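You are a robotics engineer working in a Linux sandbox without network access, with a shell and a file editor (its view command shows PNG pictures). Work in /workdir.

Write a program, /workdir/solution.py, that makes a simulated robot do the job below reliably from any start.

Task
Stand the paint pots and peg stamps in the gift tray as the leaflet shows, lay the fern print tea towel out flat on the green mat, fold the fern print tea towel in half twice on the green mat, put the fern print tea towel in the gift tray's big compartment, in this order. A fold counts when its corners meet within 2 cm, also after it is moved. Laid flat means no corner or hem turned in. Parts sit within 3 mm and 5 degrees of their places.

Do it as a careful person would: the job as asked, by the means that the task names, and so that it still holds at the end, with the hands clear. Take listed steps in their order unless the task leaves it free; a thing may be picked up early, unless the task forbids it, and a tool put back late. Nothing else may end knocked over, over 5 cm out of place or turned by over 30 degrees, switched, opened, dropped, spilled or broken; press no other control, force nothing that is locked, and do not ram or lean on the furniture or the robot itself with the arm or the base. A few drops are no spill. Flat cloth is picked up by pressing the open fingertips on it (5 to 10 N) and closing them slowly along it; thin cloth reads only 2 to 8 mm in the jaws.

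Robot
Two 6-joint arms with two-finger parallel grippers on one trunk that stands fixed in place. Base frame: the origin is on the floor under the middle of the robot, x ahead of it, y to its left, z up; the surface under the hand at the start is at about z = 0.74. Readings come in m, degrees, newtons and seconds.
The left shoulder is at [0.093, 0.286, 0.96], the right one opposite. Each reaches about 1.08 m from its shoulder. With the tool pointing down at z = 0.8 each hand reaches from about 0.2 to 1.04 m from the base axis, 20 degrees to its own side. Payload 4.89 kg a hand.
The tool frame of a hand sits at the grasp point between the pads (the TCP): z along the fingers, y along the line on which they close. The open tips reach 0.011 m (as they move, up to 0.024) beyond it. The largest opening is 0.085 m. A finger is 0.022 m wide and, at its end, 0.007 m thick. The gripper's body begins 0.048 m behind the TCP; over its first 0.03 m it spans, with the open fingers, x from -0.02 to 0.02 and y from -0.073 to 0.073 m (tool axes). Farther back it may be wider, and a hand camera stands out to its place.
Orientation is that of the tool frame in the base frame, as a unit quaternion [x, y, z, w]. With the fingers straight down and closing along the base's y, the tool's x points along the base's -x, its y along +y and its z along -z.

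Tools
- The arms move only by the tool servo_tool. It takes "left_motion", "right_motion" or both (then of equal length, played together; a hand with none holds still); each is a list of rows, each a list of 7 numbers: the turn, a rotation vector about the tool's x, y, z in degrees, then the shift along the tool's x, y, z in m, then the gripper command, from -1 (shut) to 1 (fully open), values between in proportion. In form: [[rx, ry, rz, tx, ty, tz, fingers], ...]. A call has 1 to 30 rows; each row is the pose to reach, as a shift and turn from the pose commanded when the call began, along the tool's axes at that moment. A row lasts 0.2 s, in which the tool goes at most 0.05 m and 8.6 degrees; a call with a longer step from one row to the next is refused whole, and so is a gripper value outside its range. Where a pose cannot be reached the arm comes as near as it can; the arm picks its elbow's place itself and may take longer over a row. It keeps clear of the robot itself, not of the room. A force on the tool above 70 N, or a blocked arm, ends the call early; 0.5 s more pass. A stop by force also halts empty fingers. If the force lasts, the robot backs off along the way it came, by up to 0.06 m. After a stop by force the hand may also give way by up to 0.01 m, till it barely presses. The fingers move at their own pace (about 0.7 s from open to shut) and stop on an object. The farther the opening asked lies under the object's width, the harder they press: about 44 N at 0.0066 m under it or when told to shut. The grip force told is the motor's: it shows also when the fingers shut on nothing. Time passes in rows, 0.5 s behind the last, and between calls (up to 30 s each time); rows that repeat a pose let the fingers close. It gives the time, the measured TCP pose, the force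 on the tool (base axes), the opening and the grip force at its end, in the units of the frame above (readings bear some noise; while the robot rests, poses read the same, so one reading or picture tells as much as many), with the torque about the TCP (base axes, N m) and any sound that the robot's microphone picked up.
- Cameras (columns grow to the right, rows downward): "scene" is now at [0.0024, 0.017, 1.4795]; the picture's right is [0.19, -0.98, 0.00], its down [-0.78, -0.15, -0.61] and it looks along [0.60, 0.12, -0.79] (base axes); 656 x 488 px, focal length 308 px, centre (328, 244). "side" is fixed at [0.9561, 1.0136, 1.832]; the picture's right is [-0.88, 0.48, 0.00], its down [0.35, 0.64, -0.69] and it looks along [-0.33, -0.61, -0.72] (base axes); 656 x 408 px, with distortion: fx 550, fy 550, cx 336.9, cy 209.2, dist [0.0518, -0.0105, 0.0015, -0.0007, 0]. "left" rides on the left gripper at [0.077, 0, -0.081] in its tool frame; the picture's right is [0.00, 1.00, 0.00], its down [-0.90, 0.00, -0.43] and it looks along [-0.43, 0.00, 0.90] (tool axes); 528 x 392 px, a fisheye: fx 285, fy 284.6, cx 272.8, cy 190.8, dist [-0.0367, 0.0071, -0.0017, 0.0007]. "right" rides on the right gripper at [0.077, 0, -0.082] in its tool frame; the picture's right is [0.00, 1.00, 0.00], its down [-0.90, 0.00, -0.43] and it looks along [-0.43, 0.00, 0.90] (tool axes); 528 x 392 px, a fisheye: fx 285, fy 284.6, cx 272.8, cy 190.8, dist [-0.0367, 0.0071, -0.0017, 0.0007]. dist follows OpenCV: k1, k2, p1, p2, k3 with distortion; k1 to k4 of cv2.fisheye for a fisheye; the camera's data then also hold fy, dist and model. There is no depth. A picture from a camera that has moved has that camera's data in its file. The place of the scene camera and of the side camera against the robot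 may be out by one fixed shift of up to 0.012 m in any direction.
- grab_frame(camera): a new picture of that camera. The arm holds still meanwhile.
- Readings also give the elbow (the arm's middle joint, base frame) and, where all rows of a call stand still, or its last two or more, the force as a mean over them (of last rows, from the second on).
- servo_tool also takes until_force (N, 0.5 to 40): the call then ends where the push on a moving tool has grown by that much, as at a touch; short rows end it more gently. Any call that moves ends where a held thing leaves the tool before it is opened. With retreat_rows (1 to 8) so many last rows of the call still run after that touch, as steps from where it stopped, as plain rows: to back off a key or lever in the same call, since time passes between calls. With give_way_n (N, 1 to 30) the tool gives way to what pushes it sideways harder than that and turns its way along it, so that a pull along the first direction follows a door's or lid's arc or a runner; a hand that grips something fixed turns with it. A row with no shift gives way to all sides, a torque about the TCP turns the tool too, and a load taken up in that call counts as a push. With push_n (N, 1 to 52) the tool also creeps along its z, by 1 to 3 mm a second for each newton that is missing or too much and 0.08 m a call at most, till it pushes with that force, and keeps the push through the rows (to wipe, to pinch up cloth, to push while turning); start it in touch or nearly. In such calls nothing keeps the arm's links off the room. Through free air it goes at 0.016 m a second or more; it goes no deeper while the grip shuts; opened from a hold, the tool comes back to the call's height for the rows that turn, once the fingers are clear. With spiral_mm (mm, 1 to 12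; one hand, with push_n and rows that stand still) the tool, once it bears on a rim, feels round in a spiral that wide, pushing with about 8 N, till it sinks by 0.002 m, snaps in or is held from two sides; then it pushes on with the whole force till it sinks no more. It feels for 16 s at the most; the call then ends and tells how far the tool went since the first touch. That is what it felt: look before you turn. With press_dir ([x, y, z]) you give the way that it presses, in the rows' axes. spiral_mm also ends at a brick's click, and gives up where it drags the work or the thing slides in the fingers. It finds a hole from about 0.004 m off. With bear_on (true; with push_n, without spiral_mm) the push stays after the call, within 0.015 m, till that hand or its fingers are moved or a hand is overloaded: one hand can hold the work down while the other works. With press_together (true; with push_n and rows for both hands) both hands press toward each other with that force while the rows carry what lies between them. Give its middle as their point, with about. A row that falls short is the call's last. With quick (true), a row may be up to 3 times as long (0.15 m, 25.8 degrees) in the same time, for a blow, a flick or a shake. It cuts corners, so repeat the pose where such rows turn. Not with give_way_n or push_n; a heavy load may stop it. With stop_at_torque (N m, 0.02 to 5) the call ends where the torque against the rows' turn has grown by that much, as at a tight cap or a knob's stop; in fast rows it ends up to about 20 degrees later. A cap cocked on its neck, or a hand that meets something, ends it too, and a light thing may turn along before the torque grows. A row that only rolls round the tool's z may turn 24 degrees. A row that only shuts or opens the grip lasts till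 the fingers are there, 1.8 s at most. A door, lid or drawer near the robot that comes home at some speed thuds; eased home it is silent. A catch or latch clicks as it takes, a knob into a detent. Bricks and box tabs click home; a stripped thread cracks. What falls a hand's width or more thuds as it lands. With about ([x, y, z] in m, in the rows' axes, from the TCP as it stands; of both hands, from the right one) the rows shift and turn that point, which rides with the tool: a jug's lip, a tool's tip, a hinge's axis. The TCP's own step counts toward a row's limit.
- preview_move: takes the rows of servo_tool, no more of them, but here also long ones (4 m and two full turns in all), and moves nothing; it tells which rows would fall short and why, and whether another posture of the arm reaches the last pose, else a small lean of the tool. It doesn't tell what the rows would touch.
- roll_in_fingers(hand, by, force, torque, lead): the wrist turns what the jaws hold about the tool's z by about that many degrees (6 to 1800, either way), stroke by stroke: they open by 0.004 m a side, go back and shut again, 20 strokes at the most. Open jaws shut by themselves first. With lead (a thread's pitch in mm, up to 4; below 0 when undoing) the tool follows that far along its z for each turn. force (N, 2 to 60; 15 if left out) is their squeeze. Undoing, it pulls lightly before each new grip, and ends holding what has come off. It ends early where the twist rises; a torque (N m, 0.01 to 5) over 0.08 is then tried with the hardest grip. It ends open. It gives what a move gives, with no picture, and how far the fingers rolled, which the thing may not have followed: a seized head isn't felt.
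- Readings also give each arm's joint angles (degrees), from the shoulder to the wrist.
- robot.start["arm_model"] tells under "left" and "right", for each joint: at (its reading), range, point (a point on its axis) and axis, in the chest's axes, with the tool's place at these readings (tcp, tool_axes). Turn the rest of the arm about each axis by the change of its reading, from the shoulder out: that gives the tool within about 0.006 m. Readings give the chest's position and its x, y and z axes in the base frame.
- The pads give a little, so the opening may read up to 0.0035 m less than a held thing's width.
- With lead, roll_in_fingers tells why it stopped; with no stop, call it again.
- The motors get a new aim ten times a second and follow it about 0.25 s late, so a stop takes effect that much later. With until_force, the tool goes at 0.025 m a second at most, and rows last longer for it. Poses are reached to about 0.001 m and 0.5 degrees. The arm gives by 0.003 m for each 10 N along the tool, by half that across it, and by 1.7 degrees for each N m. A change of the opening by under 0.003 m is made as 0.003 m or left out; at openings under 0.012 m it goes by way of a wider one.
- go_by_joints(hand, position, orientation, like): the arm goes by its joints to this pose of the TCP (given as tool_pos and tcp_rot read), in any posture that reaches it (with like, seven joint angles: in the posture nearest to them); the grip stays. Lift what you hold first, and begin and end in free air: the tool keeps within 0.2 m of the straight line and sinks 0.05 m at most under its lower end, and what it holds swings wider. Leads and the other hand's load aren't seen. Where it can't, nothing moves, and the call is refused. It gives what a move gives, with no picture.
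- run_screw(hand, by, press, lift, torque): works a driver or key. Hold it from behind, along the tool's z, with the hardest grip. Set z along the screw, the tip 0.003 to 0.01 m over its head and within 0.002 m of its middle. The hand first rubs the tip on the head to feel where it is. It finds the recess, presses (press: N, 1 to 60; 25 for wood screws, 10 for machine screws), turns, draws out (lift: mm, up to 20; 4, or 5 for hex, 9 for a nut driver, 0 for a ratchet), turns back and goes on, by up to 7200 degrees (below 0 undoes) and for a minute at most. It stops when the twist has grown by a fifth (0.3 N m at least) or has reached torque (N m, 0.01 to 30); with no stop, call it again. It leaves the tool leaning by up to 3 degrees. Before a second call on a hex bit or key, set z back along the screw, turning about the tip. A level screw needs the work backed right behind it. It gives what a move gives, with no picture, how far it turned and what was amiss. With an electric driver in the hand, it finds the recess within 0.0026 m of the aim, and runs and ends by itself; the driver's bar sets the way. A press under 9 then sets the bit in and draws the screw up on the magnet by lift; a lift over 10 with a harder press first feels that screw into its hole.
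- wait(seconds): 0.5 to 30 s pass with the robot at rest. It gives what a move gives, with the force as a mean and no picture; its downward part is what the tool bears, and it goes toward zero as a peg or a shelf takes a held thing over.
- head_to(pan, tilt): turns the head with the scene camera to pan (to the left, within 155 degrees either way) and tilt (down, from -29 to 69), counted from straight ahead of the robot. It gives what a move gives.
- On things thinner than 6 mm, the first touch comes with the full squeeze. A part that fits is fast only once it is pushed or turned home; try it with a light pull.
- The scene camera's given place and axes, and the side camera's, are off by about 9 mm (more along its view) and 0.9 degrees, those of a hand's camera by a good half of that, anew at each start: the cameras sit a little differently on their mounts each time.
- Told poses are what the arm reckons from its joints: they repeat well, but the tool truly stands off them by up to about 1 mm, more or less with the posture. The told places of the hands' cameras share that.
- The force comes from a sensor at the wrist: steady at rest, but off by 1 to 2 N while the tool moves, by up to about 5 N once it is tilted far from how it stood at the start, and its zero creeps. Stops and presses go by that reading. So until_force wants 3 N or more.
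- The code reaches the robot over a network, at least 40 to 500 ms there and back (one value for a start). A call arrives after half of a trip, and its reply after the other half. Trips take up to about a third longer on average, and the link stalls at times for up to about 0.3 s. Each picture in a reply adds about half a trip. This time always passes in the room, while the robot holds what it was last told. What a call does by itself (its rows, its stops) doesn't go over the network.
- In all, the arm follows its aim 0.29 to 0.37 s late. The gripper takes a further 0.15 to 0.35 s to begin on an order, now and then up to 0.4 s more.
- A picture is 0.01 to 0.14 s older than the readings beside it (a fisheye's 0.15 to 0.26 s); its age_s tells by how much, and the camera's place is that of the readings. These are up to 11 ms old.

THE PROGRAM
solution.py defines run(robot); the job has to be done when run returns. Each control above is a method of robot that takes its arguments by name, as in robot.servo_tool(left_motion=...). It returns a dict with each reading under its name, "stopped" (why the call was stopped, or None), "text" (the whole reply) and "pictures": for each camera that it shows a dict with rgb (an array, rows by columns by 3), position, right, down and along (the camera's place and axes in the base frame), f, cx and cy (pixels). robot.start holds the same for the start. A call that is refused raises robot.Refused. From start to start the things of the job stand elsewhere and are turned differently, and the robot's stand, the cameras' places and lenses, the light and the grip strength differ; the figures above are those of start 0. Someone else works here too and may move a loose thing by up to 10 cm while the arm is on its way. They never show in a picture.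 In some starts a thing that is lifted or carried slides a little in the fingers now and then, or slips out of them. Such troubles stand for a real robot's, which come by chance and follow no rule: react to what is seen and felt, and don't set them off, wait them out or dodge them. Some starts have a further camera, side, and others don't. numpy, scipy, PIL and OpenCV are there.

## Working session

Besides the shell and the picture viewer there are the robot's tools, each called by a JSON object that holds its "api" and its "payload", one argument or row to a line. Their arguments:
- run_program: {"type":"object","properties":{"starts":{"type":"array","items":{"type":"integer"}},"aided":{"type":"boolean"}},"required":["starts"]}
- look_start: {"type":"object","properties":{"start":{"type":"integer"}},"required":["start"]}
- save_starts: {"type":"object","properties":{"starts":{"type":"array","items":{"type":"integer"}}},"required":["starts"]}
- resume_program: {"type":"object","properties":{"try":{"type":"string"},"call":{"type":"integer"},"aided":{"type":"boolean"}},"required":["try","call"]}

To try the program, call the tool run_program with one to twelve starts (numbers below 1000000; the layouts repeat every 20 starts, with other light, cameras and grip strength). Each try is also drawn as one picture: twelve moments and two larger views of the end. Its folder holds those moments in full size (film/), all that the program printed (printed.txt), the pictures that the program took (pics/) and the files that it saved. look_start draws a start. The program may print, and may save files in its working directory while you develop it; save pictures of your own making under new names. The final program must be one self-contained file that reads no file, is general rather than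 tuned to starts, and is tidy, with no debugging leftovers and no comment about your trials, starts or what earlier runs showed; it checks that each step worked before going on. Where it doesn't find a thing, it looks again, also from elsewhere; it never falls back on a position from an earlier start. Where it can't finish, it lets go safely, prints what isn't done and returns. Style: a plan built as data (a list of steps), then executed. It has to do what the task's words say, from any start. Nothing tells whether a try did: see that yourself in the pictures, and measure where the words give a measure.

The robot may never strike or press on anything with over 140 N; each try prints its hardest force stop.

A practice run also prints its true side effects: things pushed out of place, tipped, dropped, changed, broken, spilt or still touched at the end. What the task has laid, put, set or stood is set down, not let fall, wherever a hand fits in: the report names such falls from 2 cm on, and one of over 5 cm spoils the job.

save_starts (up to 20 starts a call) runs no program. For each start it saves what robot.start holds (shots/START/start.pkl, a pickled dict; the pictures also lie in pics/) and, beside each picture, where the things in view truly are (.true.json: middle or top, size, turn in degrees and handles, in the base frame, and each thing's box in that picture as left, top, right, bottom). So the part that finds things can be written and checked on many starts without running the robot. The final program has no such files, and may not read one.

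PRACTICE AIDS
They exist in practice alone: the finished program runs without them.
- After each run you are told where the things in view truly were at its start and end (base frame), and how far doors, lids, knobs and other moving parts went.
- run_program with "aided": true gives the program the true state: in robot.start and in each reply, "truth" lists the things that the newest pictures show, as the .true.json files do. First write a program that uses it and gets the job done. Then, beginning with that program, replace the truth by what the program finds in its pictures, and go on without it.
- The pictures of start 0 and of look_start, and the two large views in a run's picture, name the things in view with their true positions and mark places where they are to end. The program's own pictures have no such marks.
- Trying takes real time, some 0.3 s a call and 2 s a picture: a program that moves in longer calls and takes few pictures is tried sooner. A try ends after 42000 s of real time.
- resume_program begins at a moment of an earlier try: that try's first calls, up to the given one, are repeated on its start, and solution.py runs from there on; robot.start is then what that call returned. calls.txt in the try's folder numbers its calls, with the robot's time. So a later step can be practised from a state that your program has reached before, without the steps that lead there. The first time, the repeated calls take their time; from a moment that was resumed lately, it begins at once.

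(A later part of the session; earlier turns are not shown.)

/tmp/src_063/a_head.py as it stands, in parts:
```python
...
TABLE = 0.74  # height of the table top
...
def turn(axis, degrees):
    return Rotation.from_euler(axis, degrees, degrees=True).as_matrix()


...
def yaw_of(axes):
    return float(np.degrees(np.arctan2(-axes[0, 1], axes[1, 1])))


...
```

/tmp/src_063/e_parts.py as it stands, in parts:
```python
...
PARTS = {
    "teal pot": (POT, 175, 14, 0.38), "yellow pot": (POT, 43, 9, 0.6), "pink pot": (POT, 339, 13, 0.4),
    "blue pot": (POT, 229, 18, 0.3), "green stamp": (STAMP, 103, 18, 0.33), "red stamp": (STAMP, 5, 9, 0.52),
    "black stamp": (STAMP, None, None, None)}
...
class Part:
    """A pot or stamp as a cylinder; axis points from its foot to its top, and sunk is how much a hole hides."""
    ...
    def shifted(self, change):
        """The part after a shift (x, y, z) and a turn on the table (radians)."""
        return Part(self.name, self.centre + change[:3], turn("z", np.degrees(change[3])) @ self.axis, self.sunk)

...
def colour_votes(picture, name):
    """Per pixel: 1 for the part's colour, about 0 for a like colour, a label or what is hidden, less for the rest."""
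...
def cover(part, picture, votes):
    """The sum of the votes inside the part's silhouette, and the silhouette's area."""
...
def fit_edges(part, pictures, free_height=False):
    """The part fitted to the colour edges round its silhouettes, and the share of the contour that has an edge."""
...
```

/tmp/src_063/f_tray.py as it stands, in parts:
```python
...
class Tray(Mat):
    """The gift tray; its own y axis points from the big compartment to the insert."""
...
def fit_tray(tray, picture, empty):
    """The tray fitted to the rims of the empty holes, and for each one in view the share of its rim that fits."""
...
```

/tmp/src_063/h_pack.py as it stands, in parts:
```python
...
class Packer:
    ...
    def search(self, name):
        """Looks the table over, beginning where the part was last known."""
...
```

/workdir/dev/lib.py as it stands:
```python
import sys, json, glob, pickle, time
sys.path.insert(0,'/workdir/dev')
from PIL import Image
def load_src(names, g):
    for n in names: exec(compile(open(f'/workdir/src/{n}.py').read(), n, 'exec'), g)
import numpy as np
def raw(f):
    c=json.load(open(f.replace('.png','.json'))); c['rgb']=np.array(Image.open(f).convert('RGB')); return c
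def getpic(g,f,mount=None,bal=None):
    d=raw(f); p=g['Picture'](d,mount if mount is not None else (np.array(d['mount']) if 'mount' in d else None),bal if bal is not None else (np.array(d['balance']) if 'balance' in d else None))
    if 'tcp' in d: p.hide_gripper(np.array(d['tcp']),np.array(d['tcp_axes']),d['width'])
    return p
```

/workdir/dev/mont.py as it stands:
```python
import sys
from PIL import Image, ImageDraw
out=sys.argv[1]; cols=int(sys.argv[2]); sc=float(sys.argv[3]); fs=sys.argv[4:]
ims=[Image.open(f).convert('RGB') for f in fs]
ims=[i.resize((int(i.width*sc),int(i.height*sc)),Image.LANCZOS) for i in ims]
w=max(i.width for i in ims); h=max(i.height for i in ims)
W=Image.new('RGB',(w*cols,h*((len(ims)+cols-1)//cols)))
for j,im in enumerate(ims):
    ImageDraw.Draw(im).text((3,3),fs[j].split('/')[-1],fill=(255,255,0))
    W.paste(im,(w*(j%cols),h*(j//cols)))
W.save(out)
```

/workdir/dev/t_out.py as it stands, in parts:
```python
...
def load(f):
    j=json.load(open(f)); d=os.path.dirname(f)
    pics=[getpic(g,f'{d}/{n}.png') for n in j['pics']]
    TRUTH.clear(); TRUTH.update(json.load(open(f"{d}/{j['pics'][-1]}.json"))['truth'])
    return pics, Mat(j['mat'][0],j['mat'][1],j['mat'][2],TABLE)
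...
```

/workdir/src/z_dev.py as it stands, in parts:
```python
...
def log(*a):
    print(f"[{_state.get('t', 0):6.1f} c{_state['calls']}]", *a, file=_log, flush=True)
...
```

```bash
cd /workdir && sed -n 84,140p runs/053_start23/log.txt | cut -c1-200; cat > dev/t_hole.py <<'EOF'
from lib import *
g={}
load_src(['a_head','b_camera','c_rig','d_mat','e_parts','f_tray'],g)
globals().update(g)
for f in sys.argv[1:]:
    d=raw(f); p=getpic(g,f)
    t=d['truth']['gift tray']
    true=Tray(np.array(t['centre'][:2]), t['yaw'])
    old=Tray(np.array([0.8245,0.3857]),77.0)
    for nm,tr in (('true',true),('old',Tray(true.centre-[0,0.0105],true.yaw))):
        tray,sh=fit_tray(tr,p,['blue pot','green stamp','red stamp','black stamp'])
        print(f[-14:],nm,(tray.centre-true.centre)*1000, tray.yaw-true.yaw,{k:round(v,2) for k,v in sh.items()}, t['centre'], t['yaw'])
EOF
cd dev && python t_hole.py ../runs/053_start23/p03[4-8]_left.png
```

```text
[ 181.2 c102]    seating -> (30, 0)
[ 185.4 c104] sight_hole (<pink pot S [666. 116. 762.] err [-0.9  0.2 -0.6] tilt 0>, arr(3, 3), 0.7872)
[ 189.7 c106]    pic p029_left
[ 189.7 c106]    sight_hole -> [710.9 452.7]
[ 191.5 c107]    torque [54.1 94.1  0. ] [0.3, -0.3, 0.1] [710.9 452.7 818.7]
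[ 194.8 c108]    stop: stopped in row 13 (left hand): touch  ([0.7104, 0.4526, 0.7918], [-0.1, -0.3, 1.2], 0.036)
[ 198.3 c112]    pic p030_left
[ 198.3 c112] is_seated (pink pot, p030_left)
[ 198.3 c112]    is_seated -> True
[ 198.3 c112]    insert -> True
[ 198.3 c112] STEP stand the blue pot in its hole
[ 201.1 c114]    pic p031_left
[ 201.1 c114] hover (right, blue pot)
[ 204.7 c116]    pic p032_right
[ 204.7 c116]    hover -> (<blue pot S [ 883. -425.  771.] err [ 0.1 -0.7  0.4] tilt 0>, 0)
[ 204.7 c116] pass_on (right, <blue pot S [ 883. -425.  771.] err [ 0.1 -0.7  0.4] tilt 0>, 0)
[ 218.8 c121]    stop: stopped in row 3 (right hand): touch  ([0.6676, 0.1154, 0.799], [0.1, -0.4, 0.8], 0.0353)
[ 221.3 c123] hover (left, blue pot)
[ 227.6 c126]    pic p033_left
[ 227.6 c126]    hover -> (<blue pot S [681. 115. 762.] err [-0.4 -1.2  0.4] tilt 0>, 0)
[ 227.6 c126] insert (<blue pot S [681. 115. 762.] err [-0.4 -1.2  0.4] tilt 0>, 0)
[ 227.6 c126] seating (blue pot, 0)
[ 227.6 c126]    seating -> (30, 0)
[ 231.9 c128] sight_hole (<blue pot S [681. 115. 762.] err [-0.4 -1.2 -0.6] tilt 0>, arr(3, 3), 0.7872)
[ 238.4 c130]    pic p034_left
[ 241.7 c132]    pic p035_left
[ 245.3 c134]    pic p036_left
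[ 247.8 c136]    pic p037_left
[ 251.4 c138]    pic p038_left
[ 254.0 c140]    pic p039_left
[ 257.6 c142]    pic p040_left
[ 260.1 c144]    pic p041_left
[ 260.1 c144] sight_hole TROUBLE the blue pot's hole isn't to be seen
[ 260.1 c144] insert TROUBLE the blue pot's hole isn't to be seen
[ 263.1 c145]    stop: stopped in row 12 (left hand): the held thing left the tool  ([0.874, 0.3999, 0.9233], [-0.1, 0.9, -0.1], 0.0288)
[ 267.8 c148]    pic p042_left
[ 267.8 c148] search (blue pot)
[ 270.0 c150]    pic p043_left
[ 271.8 c152]    pic p044_left
[ 271.8 c152] hover (left, blue pot)
[ 274.2 c154]    pic p045_left
[ 274.2 c154]    hover -> (<blue pot S [852. 401. 768.] err [-0.6 -1.7  1.4] tilt 0>, 0)
[ 274.2 c154] pass_on (left, <blue pot S [852. 401. 768.] err [-0.6 -1.7  1.4] tilt 0>, 0)
[ 284.3 c158]    stop: stopped in row 7 (left hand): touch  ([0.6689, 0.1156, 0.7889], [0.4, -0.5, 1.1], 0.0356)
[ 286.7 c160] hover (left, blue pot)
[ 288.5 c162]    pic p046_left
[ 288.5 c162]    hover -> (<blue pot S [670. 116. 762.] err [-0.2 -1.2  0.4] tilt 0>, 0)
[ 288.5 c162] insert (<blue pot S [670. 116. 762.] err [-0.2 -1.2  0.4] tilt 0>, 0)
[ 288.5 c162] seating (blue pot, 0)
[ 288.5 c162]    seating -> (30, 0)
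[ 292.8 c164] sight_hole (<blue pot S [670. 116. 762.] err [-0.2 -1.2 -0.6] tilt 0>, arr(3, 3), 0.7872)
[ 299.3 c166]    pic p047_left
[ 301.7 c168]    pic p048_left
[ 305.3 c170]    pic p049_left
[ 305.3 c170]    sight_hole -> [724.  523.1]
[ 307.1 c171]    torque [-4.7 54.1 20. ] [0.3, 0.1, -0.3] [723.9 523.3 819.1]
[ 309.0 c172]    stop: stopped in row 7 (left hand): touch  ([0.7242, 0.5232, 0.8108], [-0.1, -1.7, 0.3], 0.0356)
/p034_left.png true [0.93293826 1.26650263] 0.4333358405327772 {'blue pot': 0.32, 'green stamp': 0.3, 'red stamp': 0.75, 'black stamp': 0.75} [0.825, 0.396, 0.754] 77.0
/p034_left.png old [0.85521154 0.85164534] 0.46786243607822087 {'blue pot': 0.48, 'red stamp': 0.6, 'black stamp': 0.75} [0.825, 0.396, 0.754] 77.0
/p035_left.png true [ 0.6577659  -1.48237026] 0.3936816761033981 {'blue pot': 0.77, 'green stamp': 0.77, 'red stamp': 0.73, 'black stamp': 0.8} [0.825, 0.396, 0.754] 77.0
/p035_left.png old [ 0.660631   -1.48322734] 0.3942857112000553 {'blue pot': 0.77, 'green stamp': 0.77, 'red stamp': 0.75, 'black stamp': 0.8} [0.825, 0.396, 0.754] 77.0
/p036_left.png true [0.83955741 0.00758039] 0.3900241499821675 {'blue pot': 0.35, 'green stamp': 0.28, 'red stamp': 0.75, 'black stamp': 0.77} [0.825, 0.401, 0.754] 77.0
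/p036_left.png old [0.83698269 0.01220543] 0.3901358832301298 {'blue pot': 0.33, 'green stamp': 0.32, 'red stamp': 0.75, 'black stamp': 0.77} [0.825, 0.401, 0.754] 77.0
/p037_left.png true [ 0.63303908 -1.71894535] 0.46316304875651326 {'blue pot': 0.77, 'green stamp': 0.73, 'red stamp': 0.72, 'black stamp': 0.75} [0.825, 0.401, 0.754] 77.0
/p037_left.png old [ 0.63412584 -1.72493154] 0.4570680316777924 {'blue pot': 0.77, 'green stamp': 0.73, 'red stamp': 0.72, 'black stamp': 0.73} [0.825, 0.401, 0.754] 77.0
/p038_left.png true [0.44290999 1.06573258] 0.3971183895255308 {'blue pot': 0.27, 'green stamp': 0.37, 'red stamp': 0.77, 'black stamp': 0.77} [0.825, 0.406, 0.754] 77.0
/p038_left.png old [0.44292234 1.07469578] 0.39921209092040044 {'blue pot': 0.27, 'green stamp': 0.37, 'red stamp': 0.77, 'black stamp': 0.75} [0.825, 0.406, 0.754] 77.0
```

```bash
cd /workdir && python - <<'EOF'
import json
for k in range(33,42):
    d=json.load(open(f'runs/053_start23/p{k:03d}_left.json'))
    t=d['truth']; b=[v for n,v in t.items() if n.startswith('blue')][0]
    print(k,d['tcp'],d['width'],b['centre'],b['tilt'],b['foot_top_z'],t['gift tray']['centre'],t['gift tray']['yaw'])
EOF
python dev/mont.py dev/m.png 2 1 runs/053_start23/p034_left.png runs/053_start23/p029_left.png
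```

```text
33 [0.6681, 0.1158, 0.8399] 0.0533 [0.681, 0.116, 0.762] 0 [0.74, 0.785] [0.825, 0.397, 0.754] 77.0
34 [0.7575, 0.5295, 0.8272] 0.036 [0.757, 0.531, 0.791] 3 [0.768, 0.815] [0.825, 0.396, 0.754] 77.0
35 [0.8763, 0.3951, 0.9795] 0.0356 [0.868, 0.396, 0.941] 8 [0.916, 0.965] [0.825, 0.396, 0.754] 77.0
36 [0.7572, 0.5281, 0.827] 0.0356 [0.756, 0.527, 0.787] 3 [0.764, 0.811] [0.825, 0.401, 0.754] 77.0
37 [0.8739, 0.391, 0.979] 0.0356 [0.863, 0.392, 0.941] 15 [0.914, 0.967] [0.825, 0.401, 0.754] 77.0
38 [0.7596, 0.5342, 0.8271] 0.0356 [0.757, 0.533, 0.787] 6 [0.763, 0.812] [0.825, 0.406, 0.754] 77.0
39 [0.8755, 0.3967, 0.9796] 0.0356 [0.864, 0.398, 0.941] 18 [0.914, 0.969] [0.825, 0.406, 0.754] 77.0
40 [0.7582, 0.5375, 0.8273] 0.0356 [0.755, 0.536, 0.787] 8 [0.762, 0.812] [0.825, 0.408, 0.754] 77.0
41 [0.8746, 0.3991, 0.9791] 0.0356 [0.862, 0.401, 0.941] 20 [0.913, 0.969] [0.825, 0.408, 0.754] 77.0
```

View /workdir/dev/m.png

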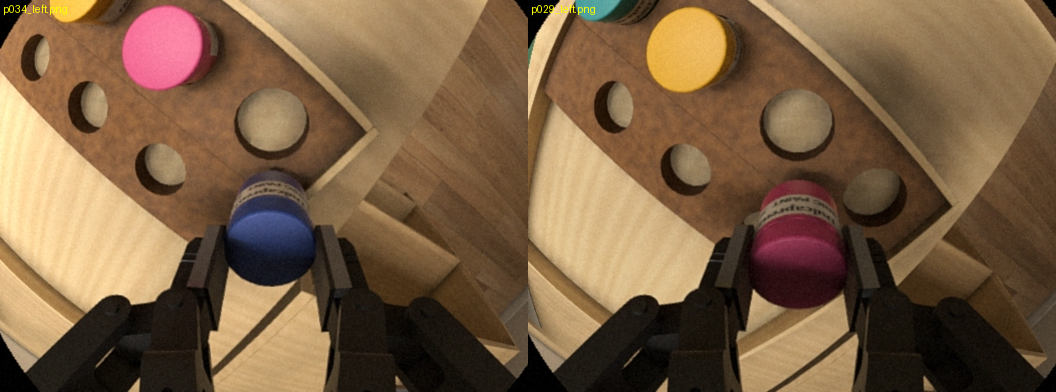

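```bash
cd /workdir && cat > dev/t_held.py <<'EOF'
from lib import *
import re
g={}
load_src(['a_head','b_camera','c_rig','d_mat','e_parts','f_tray'],g)
globals().update(g)
out=[]
for lf in sorted(glob.glob('../runs/0[2-6]*_start*/log.txt')):
    L=open(lf).read().split('\n')
    for i,l in enumerate(L):
        m=re.search(r'\] sight_hole \(<(\w+ \w+) .*, ([\d.]+)\)$',l)
        if m and i+1<len(L) and 'pic p' in L[i+1]:
            f=lf.replace('log.txt',L[i+1].split('pic ')[1].strip()+'.png')
            try: d=json.load(open(f.replace('.png','.json')))
            except Exception: continue
            name=m.group(1); foot=float(m.group(2))
            t=[v for n,v in d['truth'].items() if n.split()[0]==name.split()[0] and n.split()[-1]==name.split()[-1]]
            if not t: continue
            t=t[0]; tcp=np.array(d['tcp'])
            exp=tcp-[0,0,foot-TABLE-PARTS[name][0][1]/2]
            out.append((f,name,foot,(np.array(t['centre'])-exp)*1000,t['tilt']))
pickle.dump(out,open('held.pkl','wb'))
print(len(out))
E=np.array([o[3] for o in out]); print(np.percentile(E,[5,50,95],axis=0))
for o in out:
    if np.abs(o[3]).max()>2.5 or o[4]>2: print(o[0][8:],o[1],o[3].round(1),o[4])
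EOF
cd dev && python t_held.py
```

```text
84
[[-1.355 -1.055 -4.355]
 [ 0.     0.     0.1  ]
 [ 0.985  1.     1.   ]]
053_start22/p014_left.png teal pot [-1.1 -0.6 -4.4] 0
053_start23/p034_left.png blue pot [ -0.5   1.5 -11.4] 3
053_start23/p047_left.png blue pot [-0.3  0.9 -4.1] 0
053_start26/p014_left.png teal pot [-7.1  0.1 -9.9] 24
053_start29/p019_left.png yellow pot [ -5.6   0.1 -12.3] 1
053_start29/p035_left.png pink pot [ -2.7   0.2 -12.3] 0
053_start32/p022_left.png teal pot [ 0.2 -0.1 -3. ] 1
```

```bash
cd /workdir/dev && cat > t_held2.py <<'EOF'
from lib import *
g={}
load_src(['a_head','b_camera','c_rig','d_mat','e_parts','f_tray'],g)
globals().update(g)
out=pickle.load(open('held.pkl','rb'))
R=[]
for f,name,foot,e,tilt in out:
    d=raw(f); p=getpic(g,f); tcp=np.array(d['tcp']); A=np.array(d['tcp_axes'])
    exp=Part(name,tcp-[0,0,foot-TABLE-PARTS[name][0][1]/2])
    fits=[fit_edges(exp.shifted(np.array([0,0,-dz,0])),[p],True) for dz in (0,0.004,0.008,0.012)]
    part,share=max(fits,key=lambda x:x[1])
    p0,s0=fit_edges(exp,[p])
    yaw=yaw_of(A); Rz=turn('z',yaw)
    off=(part.centre-exp.centre)*1000
    R.append(np.r_[off@Rz, e@Rz, share,(p0.centre-exp.centre)*1000@Rz,s0])
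    if np.abs(e).max()>2.5 or np.abs(off-e).max()>2.2 or share<0.6: print(f[8:],name,'fit',(off@Rz).round(1),'true',(e@Rz).round(1),'tilt',tilt,'share %.2f'%share,'| flat',((p0.centre-exp.centre)*1000@Rz).round(1),'%.2f'%s0, 'pitch %.0f'%np.degrees(np.arccos(-A[2,2])))
R=np.array(R); ok=np.abs(R[:,3:6]).max(1)<2.5
np.set_printoptions(precision=2,suppress=True,linewidth=200)
print(np.percentile(R[ok],[0,5,50,95,100],axis=0))
EOF
python t_held2.py
```

```text
053_start22/p014_left.png teal pot fit [ 0.1  0.7 -4.8] true [-1.1 -0.6 -4.4] tilt 0 share 0.88 | flat [-1.8  0.7  0. ] 0.67 pitch 0
053_start23/p029_left.png pink pot fit [-0.6  0.   3.4] true [1.1 0.5 0.3] tilt 0 share 0.72 | flat [ 0.7 -0.   0. ] 0.62 pitch 0
053_start23/p034_left.png blue pot fit [  2.7   0.2 -15.2] true [  0.3   1.6 -11.4] tilt 3 share 0.72 | flat [ 1.6 -0.6  0. ] 0.45 pitch 0
053_start23/p047_left.png blue pot fit [ 1.1  0.4 -6. ] true [ 0.2  0.9 -4.1] tilt 0 share 0.76 | flat [-1.1  0.4  0. ] 0.58 pitch 0
053_start23/p112_left.png black stamp fit [ 2.5  0.2 -1.8] true [1.7 1.  0.5] tilt 0 share 0.79 | flat [0.5 0.4 0. ] 0.59 pitch 0
053_start25/p041_left.png green stamp fit [ 2.5  0.3 -1.6] true [0.7 0.2 0.1] tilt 0 share 0.58 | flat [0.8 0.6 0. ] 0.67 pitch 0
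053_start25/p051_left.png black stamp fit [ 3.   0.9 -3. ] true [1.1 0.1 0.2] tilt 1 share 0.66 | flat [0.1 0.  0. ] 0.67 pitch 0
053_start26/p014_left.png teal pot fit [-4.2  0.2  6.8] true [-7.1  0.1 -9.9] tilt 24 share 0.35 | flat [ 0.3 -1.9  0. ] 0.32 pitch 12
053_start29/p014_left.png teal pot fit [ 1.6  0.6 -0.8] true [-0.3  0.4  1.6] tilt 1 share 0.89 | flat [0.9 0.6 0. ] 0.93 pitch 0
053_start29/p019_left.png yellow pot fit [-5.8  1.   4.1] true [ -5.6   0.1 -12.3] tilt 1 share 0.55 | flat [0.9 0.6 0. ] 0.00 pitch 0
053_start29/p035_left.png pink pot fit [ -1.4   0.1 -13.7] true [ -2.7   0.2 -12.3] tilt 0 share 0.75 | flat [0. 0. 0.] 0.00 pitch nan
053_start29/p049_left.png green stamp fit [ 2.9  0.7 -2.6] true [-1.2  0.3  1.2] tilt 0 share 0.71 | flat [0.  0.6 0. ] 0.54 pitch 0
053_start29/p060_left.png black stamp fit [ 2.3  0.9 -2.2] true [-0.5  0.1  1. ] tilt 1 share 0.86 | flat [-0.1  0.5  0. ] 0.59 pitch 0
053_start32/p022_left.png teal pot fit [ 0.9  0.4 -3.7] true [ 0.2 -0.1 -3. ] tilt 1 share 0.93 | flat [-0.6  0.3  0. ] 0.55 pitch 0
053_start32/p044_left.png green stamp fit [ 2.5  0.2 -3.1] true [ 0.8 -0.3  0.2] tilt 0 share 0.85 | flat [0.4 0.6 0. ] 0.30 pitch 0
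053_start35/p037_left.png green stamp fit [ 2.6  0.6 -3.9] true [-0.5 -0.4 -0.8] tilt 0 share 0.81 | flat [0.6 0.8 0. ] 0.50 pitch 0
053_start35/p047_left.png black stamp fit [ 3.1 -0.2 -2.6] true [ 0.6  0.3 -0.5] tilt 0 share 0.64 | flat [0.4 0.5 0. ] 0.69 pitch 0
053_start38/p014_left.png teal pot fit [ 1.2  0.3 -1.8] true [-0.5  0.9  0.5] tilt 0 share 0.83 | flat [0.4 0.7 0. ] 0.43 pitch 0
053_start38/p023_left.png yellow pot fit [ 1.9  0.5 -0.6] true [-0.1  1.2  1.7] tilt 0 share 0.77 | flat [1.4 0.4 0. ] 0.83 pitch 0
053_start39/p030_left.png pink pot fit [ 1.6  0.8 -2.3] true [-0.1 -0.2  0. ] tilt 0 share 0.84 | flat [0.5 0.7 0. ] 0.53 pitch 0
053_start39/p035_left.png blue pot fit [ 1.3  0.7 -2.3] true [-0.4  0.1  0.1] tilt 0 share 0.88 | flat [0.3 0.7 0. ] 0.63 pitch 0
053_start39/p040_left.png green stamp fit [ 1.6  0.5 -2.1] true [-0.  -0.2  0.4] tilt 0 share 1.00 | flat [0.5 0.6 0. ] 0.63 pitch 0
053_start39/p050_left.png black stamp fit [ 2.2  0.8 -1.9] true [ 0.6 -0.1  0.4] tilt 0 share 0.96 | flat [1.2 0.8 0. ] 0.58 pitch 0
[[-0.57 -0.33 -3.92 -1.6  -0.99 -1.2   0.58 -1.76 -0.44  0.    0.3 ]
 [ 0.11 -0.21 -2.59 -1.11 -0.62 -0.72  0.68 -0.84 -0.21  0.    0.45]
 [ 1.27  0.37 -1.47  0.07  0.02  0.2   0.89  0.36  0.38  0.    0.67]
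 [ 2.52  0.86  0.09  1.31  1.09  1.04  1.    1.63  0.95  0.    0.94]
 [ 3.05  1.15  3.44  2.15  1.5   1.7   1.    2.01  1.16  0.    1.  ]]/workdir/dev/t_held2.py:16: RuntimeWarning: invalid value encountered in arccos
  if np.abs(e).max()>2.5 or np.abs(off-e).max()>2.2 or share<0.6: print(f[8:],name,'fit',(off@Rz).round(1),'true',(e@Rz).round(1),'tilt',tilt,'share %.2f'%share,'| flat',((p0.centre-exp.centre)*1000@Rz).round(1),'%.2f'%s0, 'pitch %.0f'%np.degrees(np.arccos(-A[2,2])))
```

```bash
cd /workdir/dev && cat > t_held3.py <<'EOF'
from lib import *
g={}
load_src(['a_head','b_camera','c_rig','d_mat','e_parts','f_tray'],g)
globals().update(g)
np.set_printoptions(precision=2,suppress=True,linewidth=200)
out=pickle.load(open('held.pkl','rb'))
R=[]
for f,name,foot,e,tilt in out:
    d=raw(f); p=getpic(g,f); tcp=np.array(d['tcp']); A=np.array(d['tcp_axes'])
    exp=Part(name,tcp-[0,0,foot-TABLE-PARTS[name][0][1]/2])
    v=colour_votes(p,name)
    dz=np.arange(-0.004,0.0201,0.002)
    sc=[cover(exp.shifted(np.array([0,0,-z,0])),p,v) for z in dz]
    s=np.array([a/b for a,b in sc]); s2=np.array([a for a,b in sc])
    R.append((dz[s.argmax()]*1000,dz[s2.argmax()]*1000,-e[2]))
    if abs(e[2])>2.5 or abs(dz[s.argmax()])>0.003 or abs(dz[s2.argmax()])>0.003: print(f[8:],name,'best',round(dz[s.argmax()]*1000),round(dz[s2.argmax()]*1000),'true',e.round(1),s[::2])
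EOF
python t_held3.py
```

```text
053_start22/p014_left.png teal pot best 6 6 true [-1.1 -0.6 -4.4] [0.26 0.3  0.33 0.35 0.34 0.32 0.31]
053_start23/p014_left.png teal pot best 10 6 true [-0.2  1.3  0.3] [0.21 0.23 0.26 0.27 0.26 0.25 0.22]
053_start23/p034_left.png blue pot best 14 14 true [ -0.5   1.5 -11.4] [0.35 0.41 0.47 0.53 0.58 0.6  0.56]
053_start23/p047_left.png blue pot best 6 4 true [-0.3  0.9 -4.1] [0.41 0.47 0.54 0.55 0.51 0.48 0.43]
053_start23/p054_left.png green stamp best 10 2 true [0.4 1.  0.6] [0.39 0.41 0.43 0.43 0.44 0.4  0.37]
053_start23/p096_left.png green stamp best 12 4 true [ 0.1  1.5 -0.6] [0.4  0.43 0.46 0.46 0.47 0.46 0.41]
053_start25/p014_left.png teal pot best 4 2 true [ 0.9  0.6 -1. ] [0.39 0.44 0.46 0.45 0.43 0.39 0.34]
053_start26/p014_left.png teal pot best 20 20 true [-7.1  0.1 -9.9] [0.02 0.06 0.12 0.2  0.28 0.36 0.43]
053_start29/p019_left.png yellow pot best 20 20 true [ -5.6   0.1 -12.3] [0.34 0.4  0.46 0.51 0.6  0.69 0.76]
053_start29/p035_left.png pink pot best 18 16 true [ -2.7   0.2 -12.3] [0.36 0.42 0.48 0.56 0.63 0.7  0.69]
053_start32/p022_left.png teal pot best 6 4 true [ 0.2 -0.1 -3. ] [0.41 0.47 0.5  0.5  0.48 0.44 0.39]
053_start32/p054_left.png black stamp best 4 2 true [ 0.1  0.2 -1.2] [0.44 0.49 0.51 0.47 0.43 0.39 0.35]
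053_start34/p035_left.png green stamp best 4 -4 true [-0.4  0.3 -0.4] [0.44 0.46 0.49 0.47 0.48 0.46 0.44]
053_start35/p014_left.png teal pot best 4 4 true [-1.1 -0.3 -0.2] [0.34 0.36 0.38 0.37 0.36 0.33 0.3 ]
053_start35/p032_left.png blue pot best 4 2 true [-1.4 -0.3 -0.5] [0.6  0.67 0.72 0.69 0.65 0.61 0.56]
053_start35/p037_left.png green stamp best 4 -2 true [-0.5 -0.4 -0.8] [0.55 0.58 0.61 0.58 0.58 0.56 0.51]
053_start35/p042_left.png red stamp best 4 4 true [-1.6 -0.4 -0.5] [0.55 0.62 0.68 0.65 0.65 0.64 0.62]
053_start37/p017_left.png teal pot best 4 2 true [ 0.4 -0.4  0.4] [0.38 0.41 0.43 0.41 0.37 0.34 0.28]
053_start37/p313_left.png green stamp best 4 -4 true [ 0.  -0.2 -0.5] [0.55 0.58 0.61 0.57 0.56 0.53 0.5 ]
053_start37/p330_left.png black stamp best 4 0 true [ 0.3  0.5 -0.5] [0.43 0.47 0.48 0.44 0.39 0.33 0.26]
053_start38/p014_left.png teal pot best 4 4 true [-0.5  0.9  0.5] [0.3  0.35 0.38 0.36 0.34 0.31 0.25]
053_start38/p039_left.png green stamp best 4 2 true [ 0.7 -0.1 -0.8] [0.53 0.59 0.62 0.59 0.58 0.55 0.51]
053_start38/p049_left.png black stamp best 4 2 true [ 0.3  0.  -0.7] [0.35 0.41 0.44 0.41 0.37 0.33 0.29]
053_start39/p016_left.png teal pot best 6 4 true [-0.6 -0.4 -0.2] [0.4  0.42 0.46 0.46 0.45 0.44 0.41]
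053_start39/p040_left.png green stamp best 12 4 true [ 0.  -0.2  0.4] [0.42 0.44 0.48 0.49 0.51 0.49 0.45]
053_start39/p050_left.png black stamp best 2 -4 true [ 0.2 -0.6  0.4] [0.41 0.42 0.4  0.34 0.28 0.22 0.15]
```

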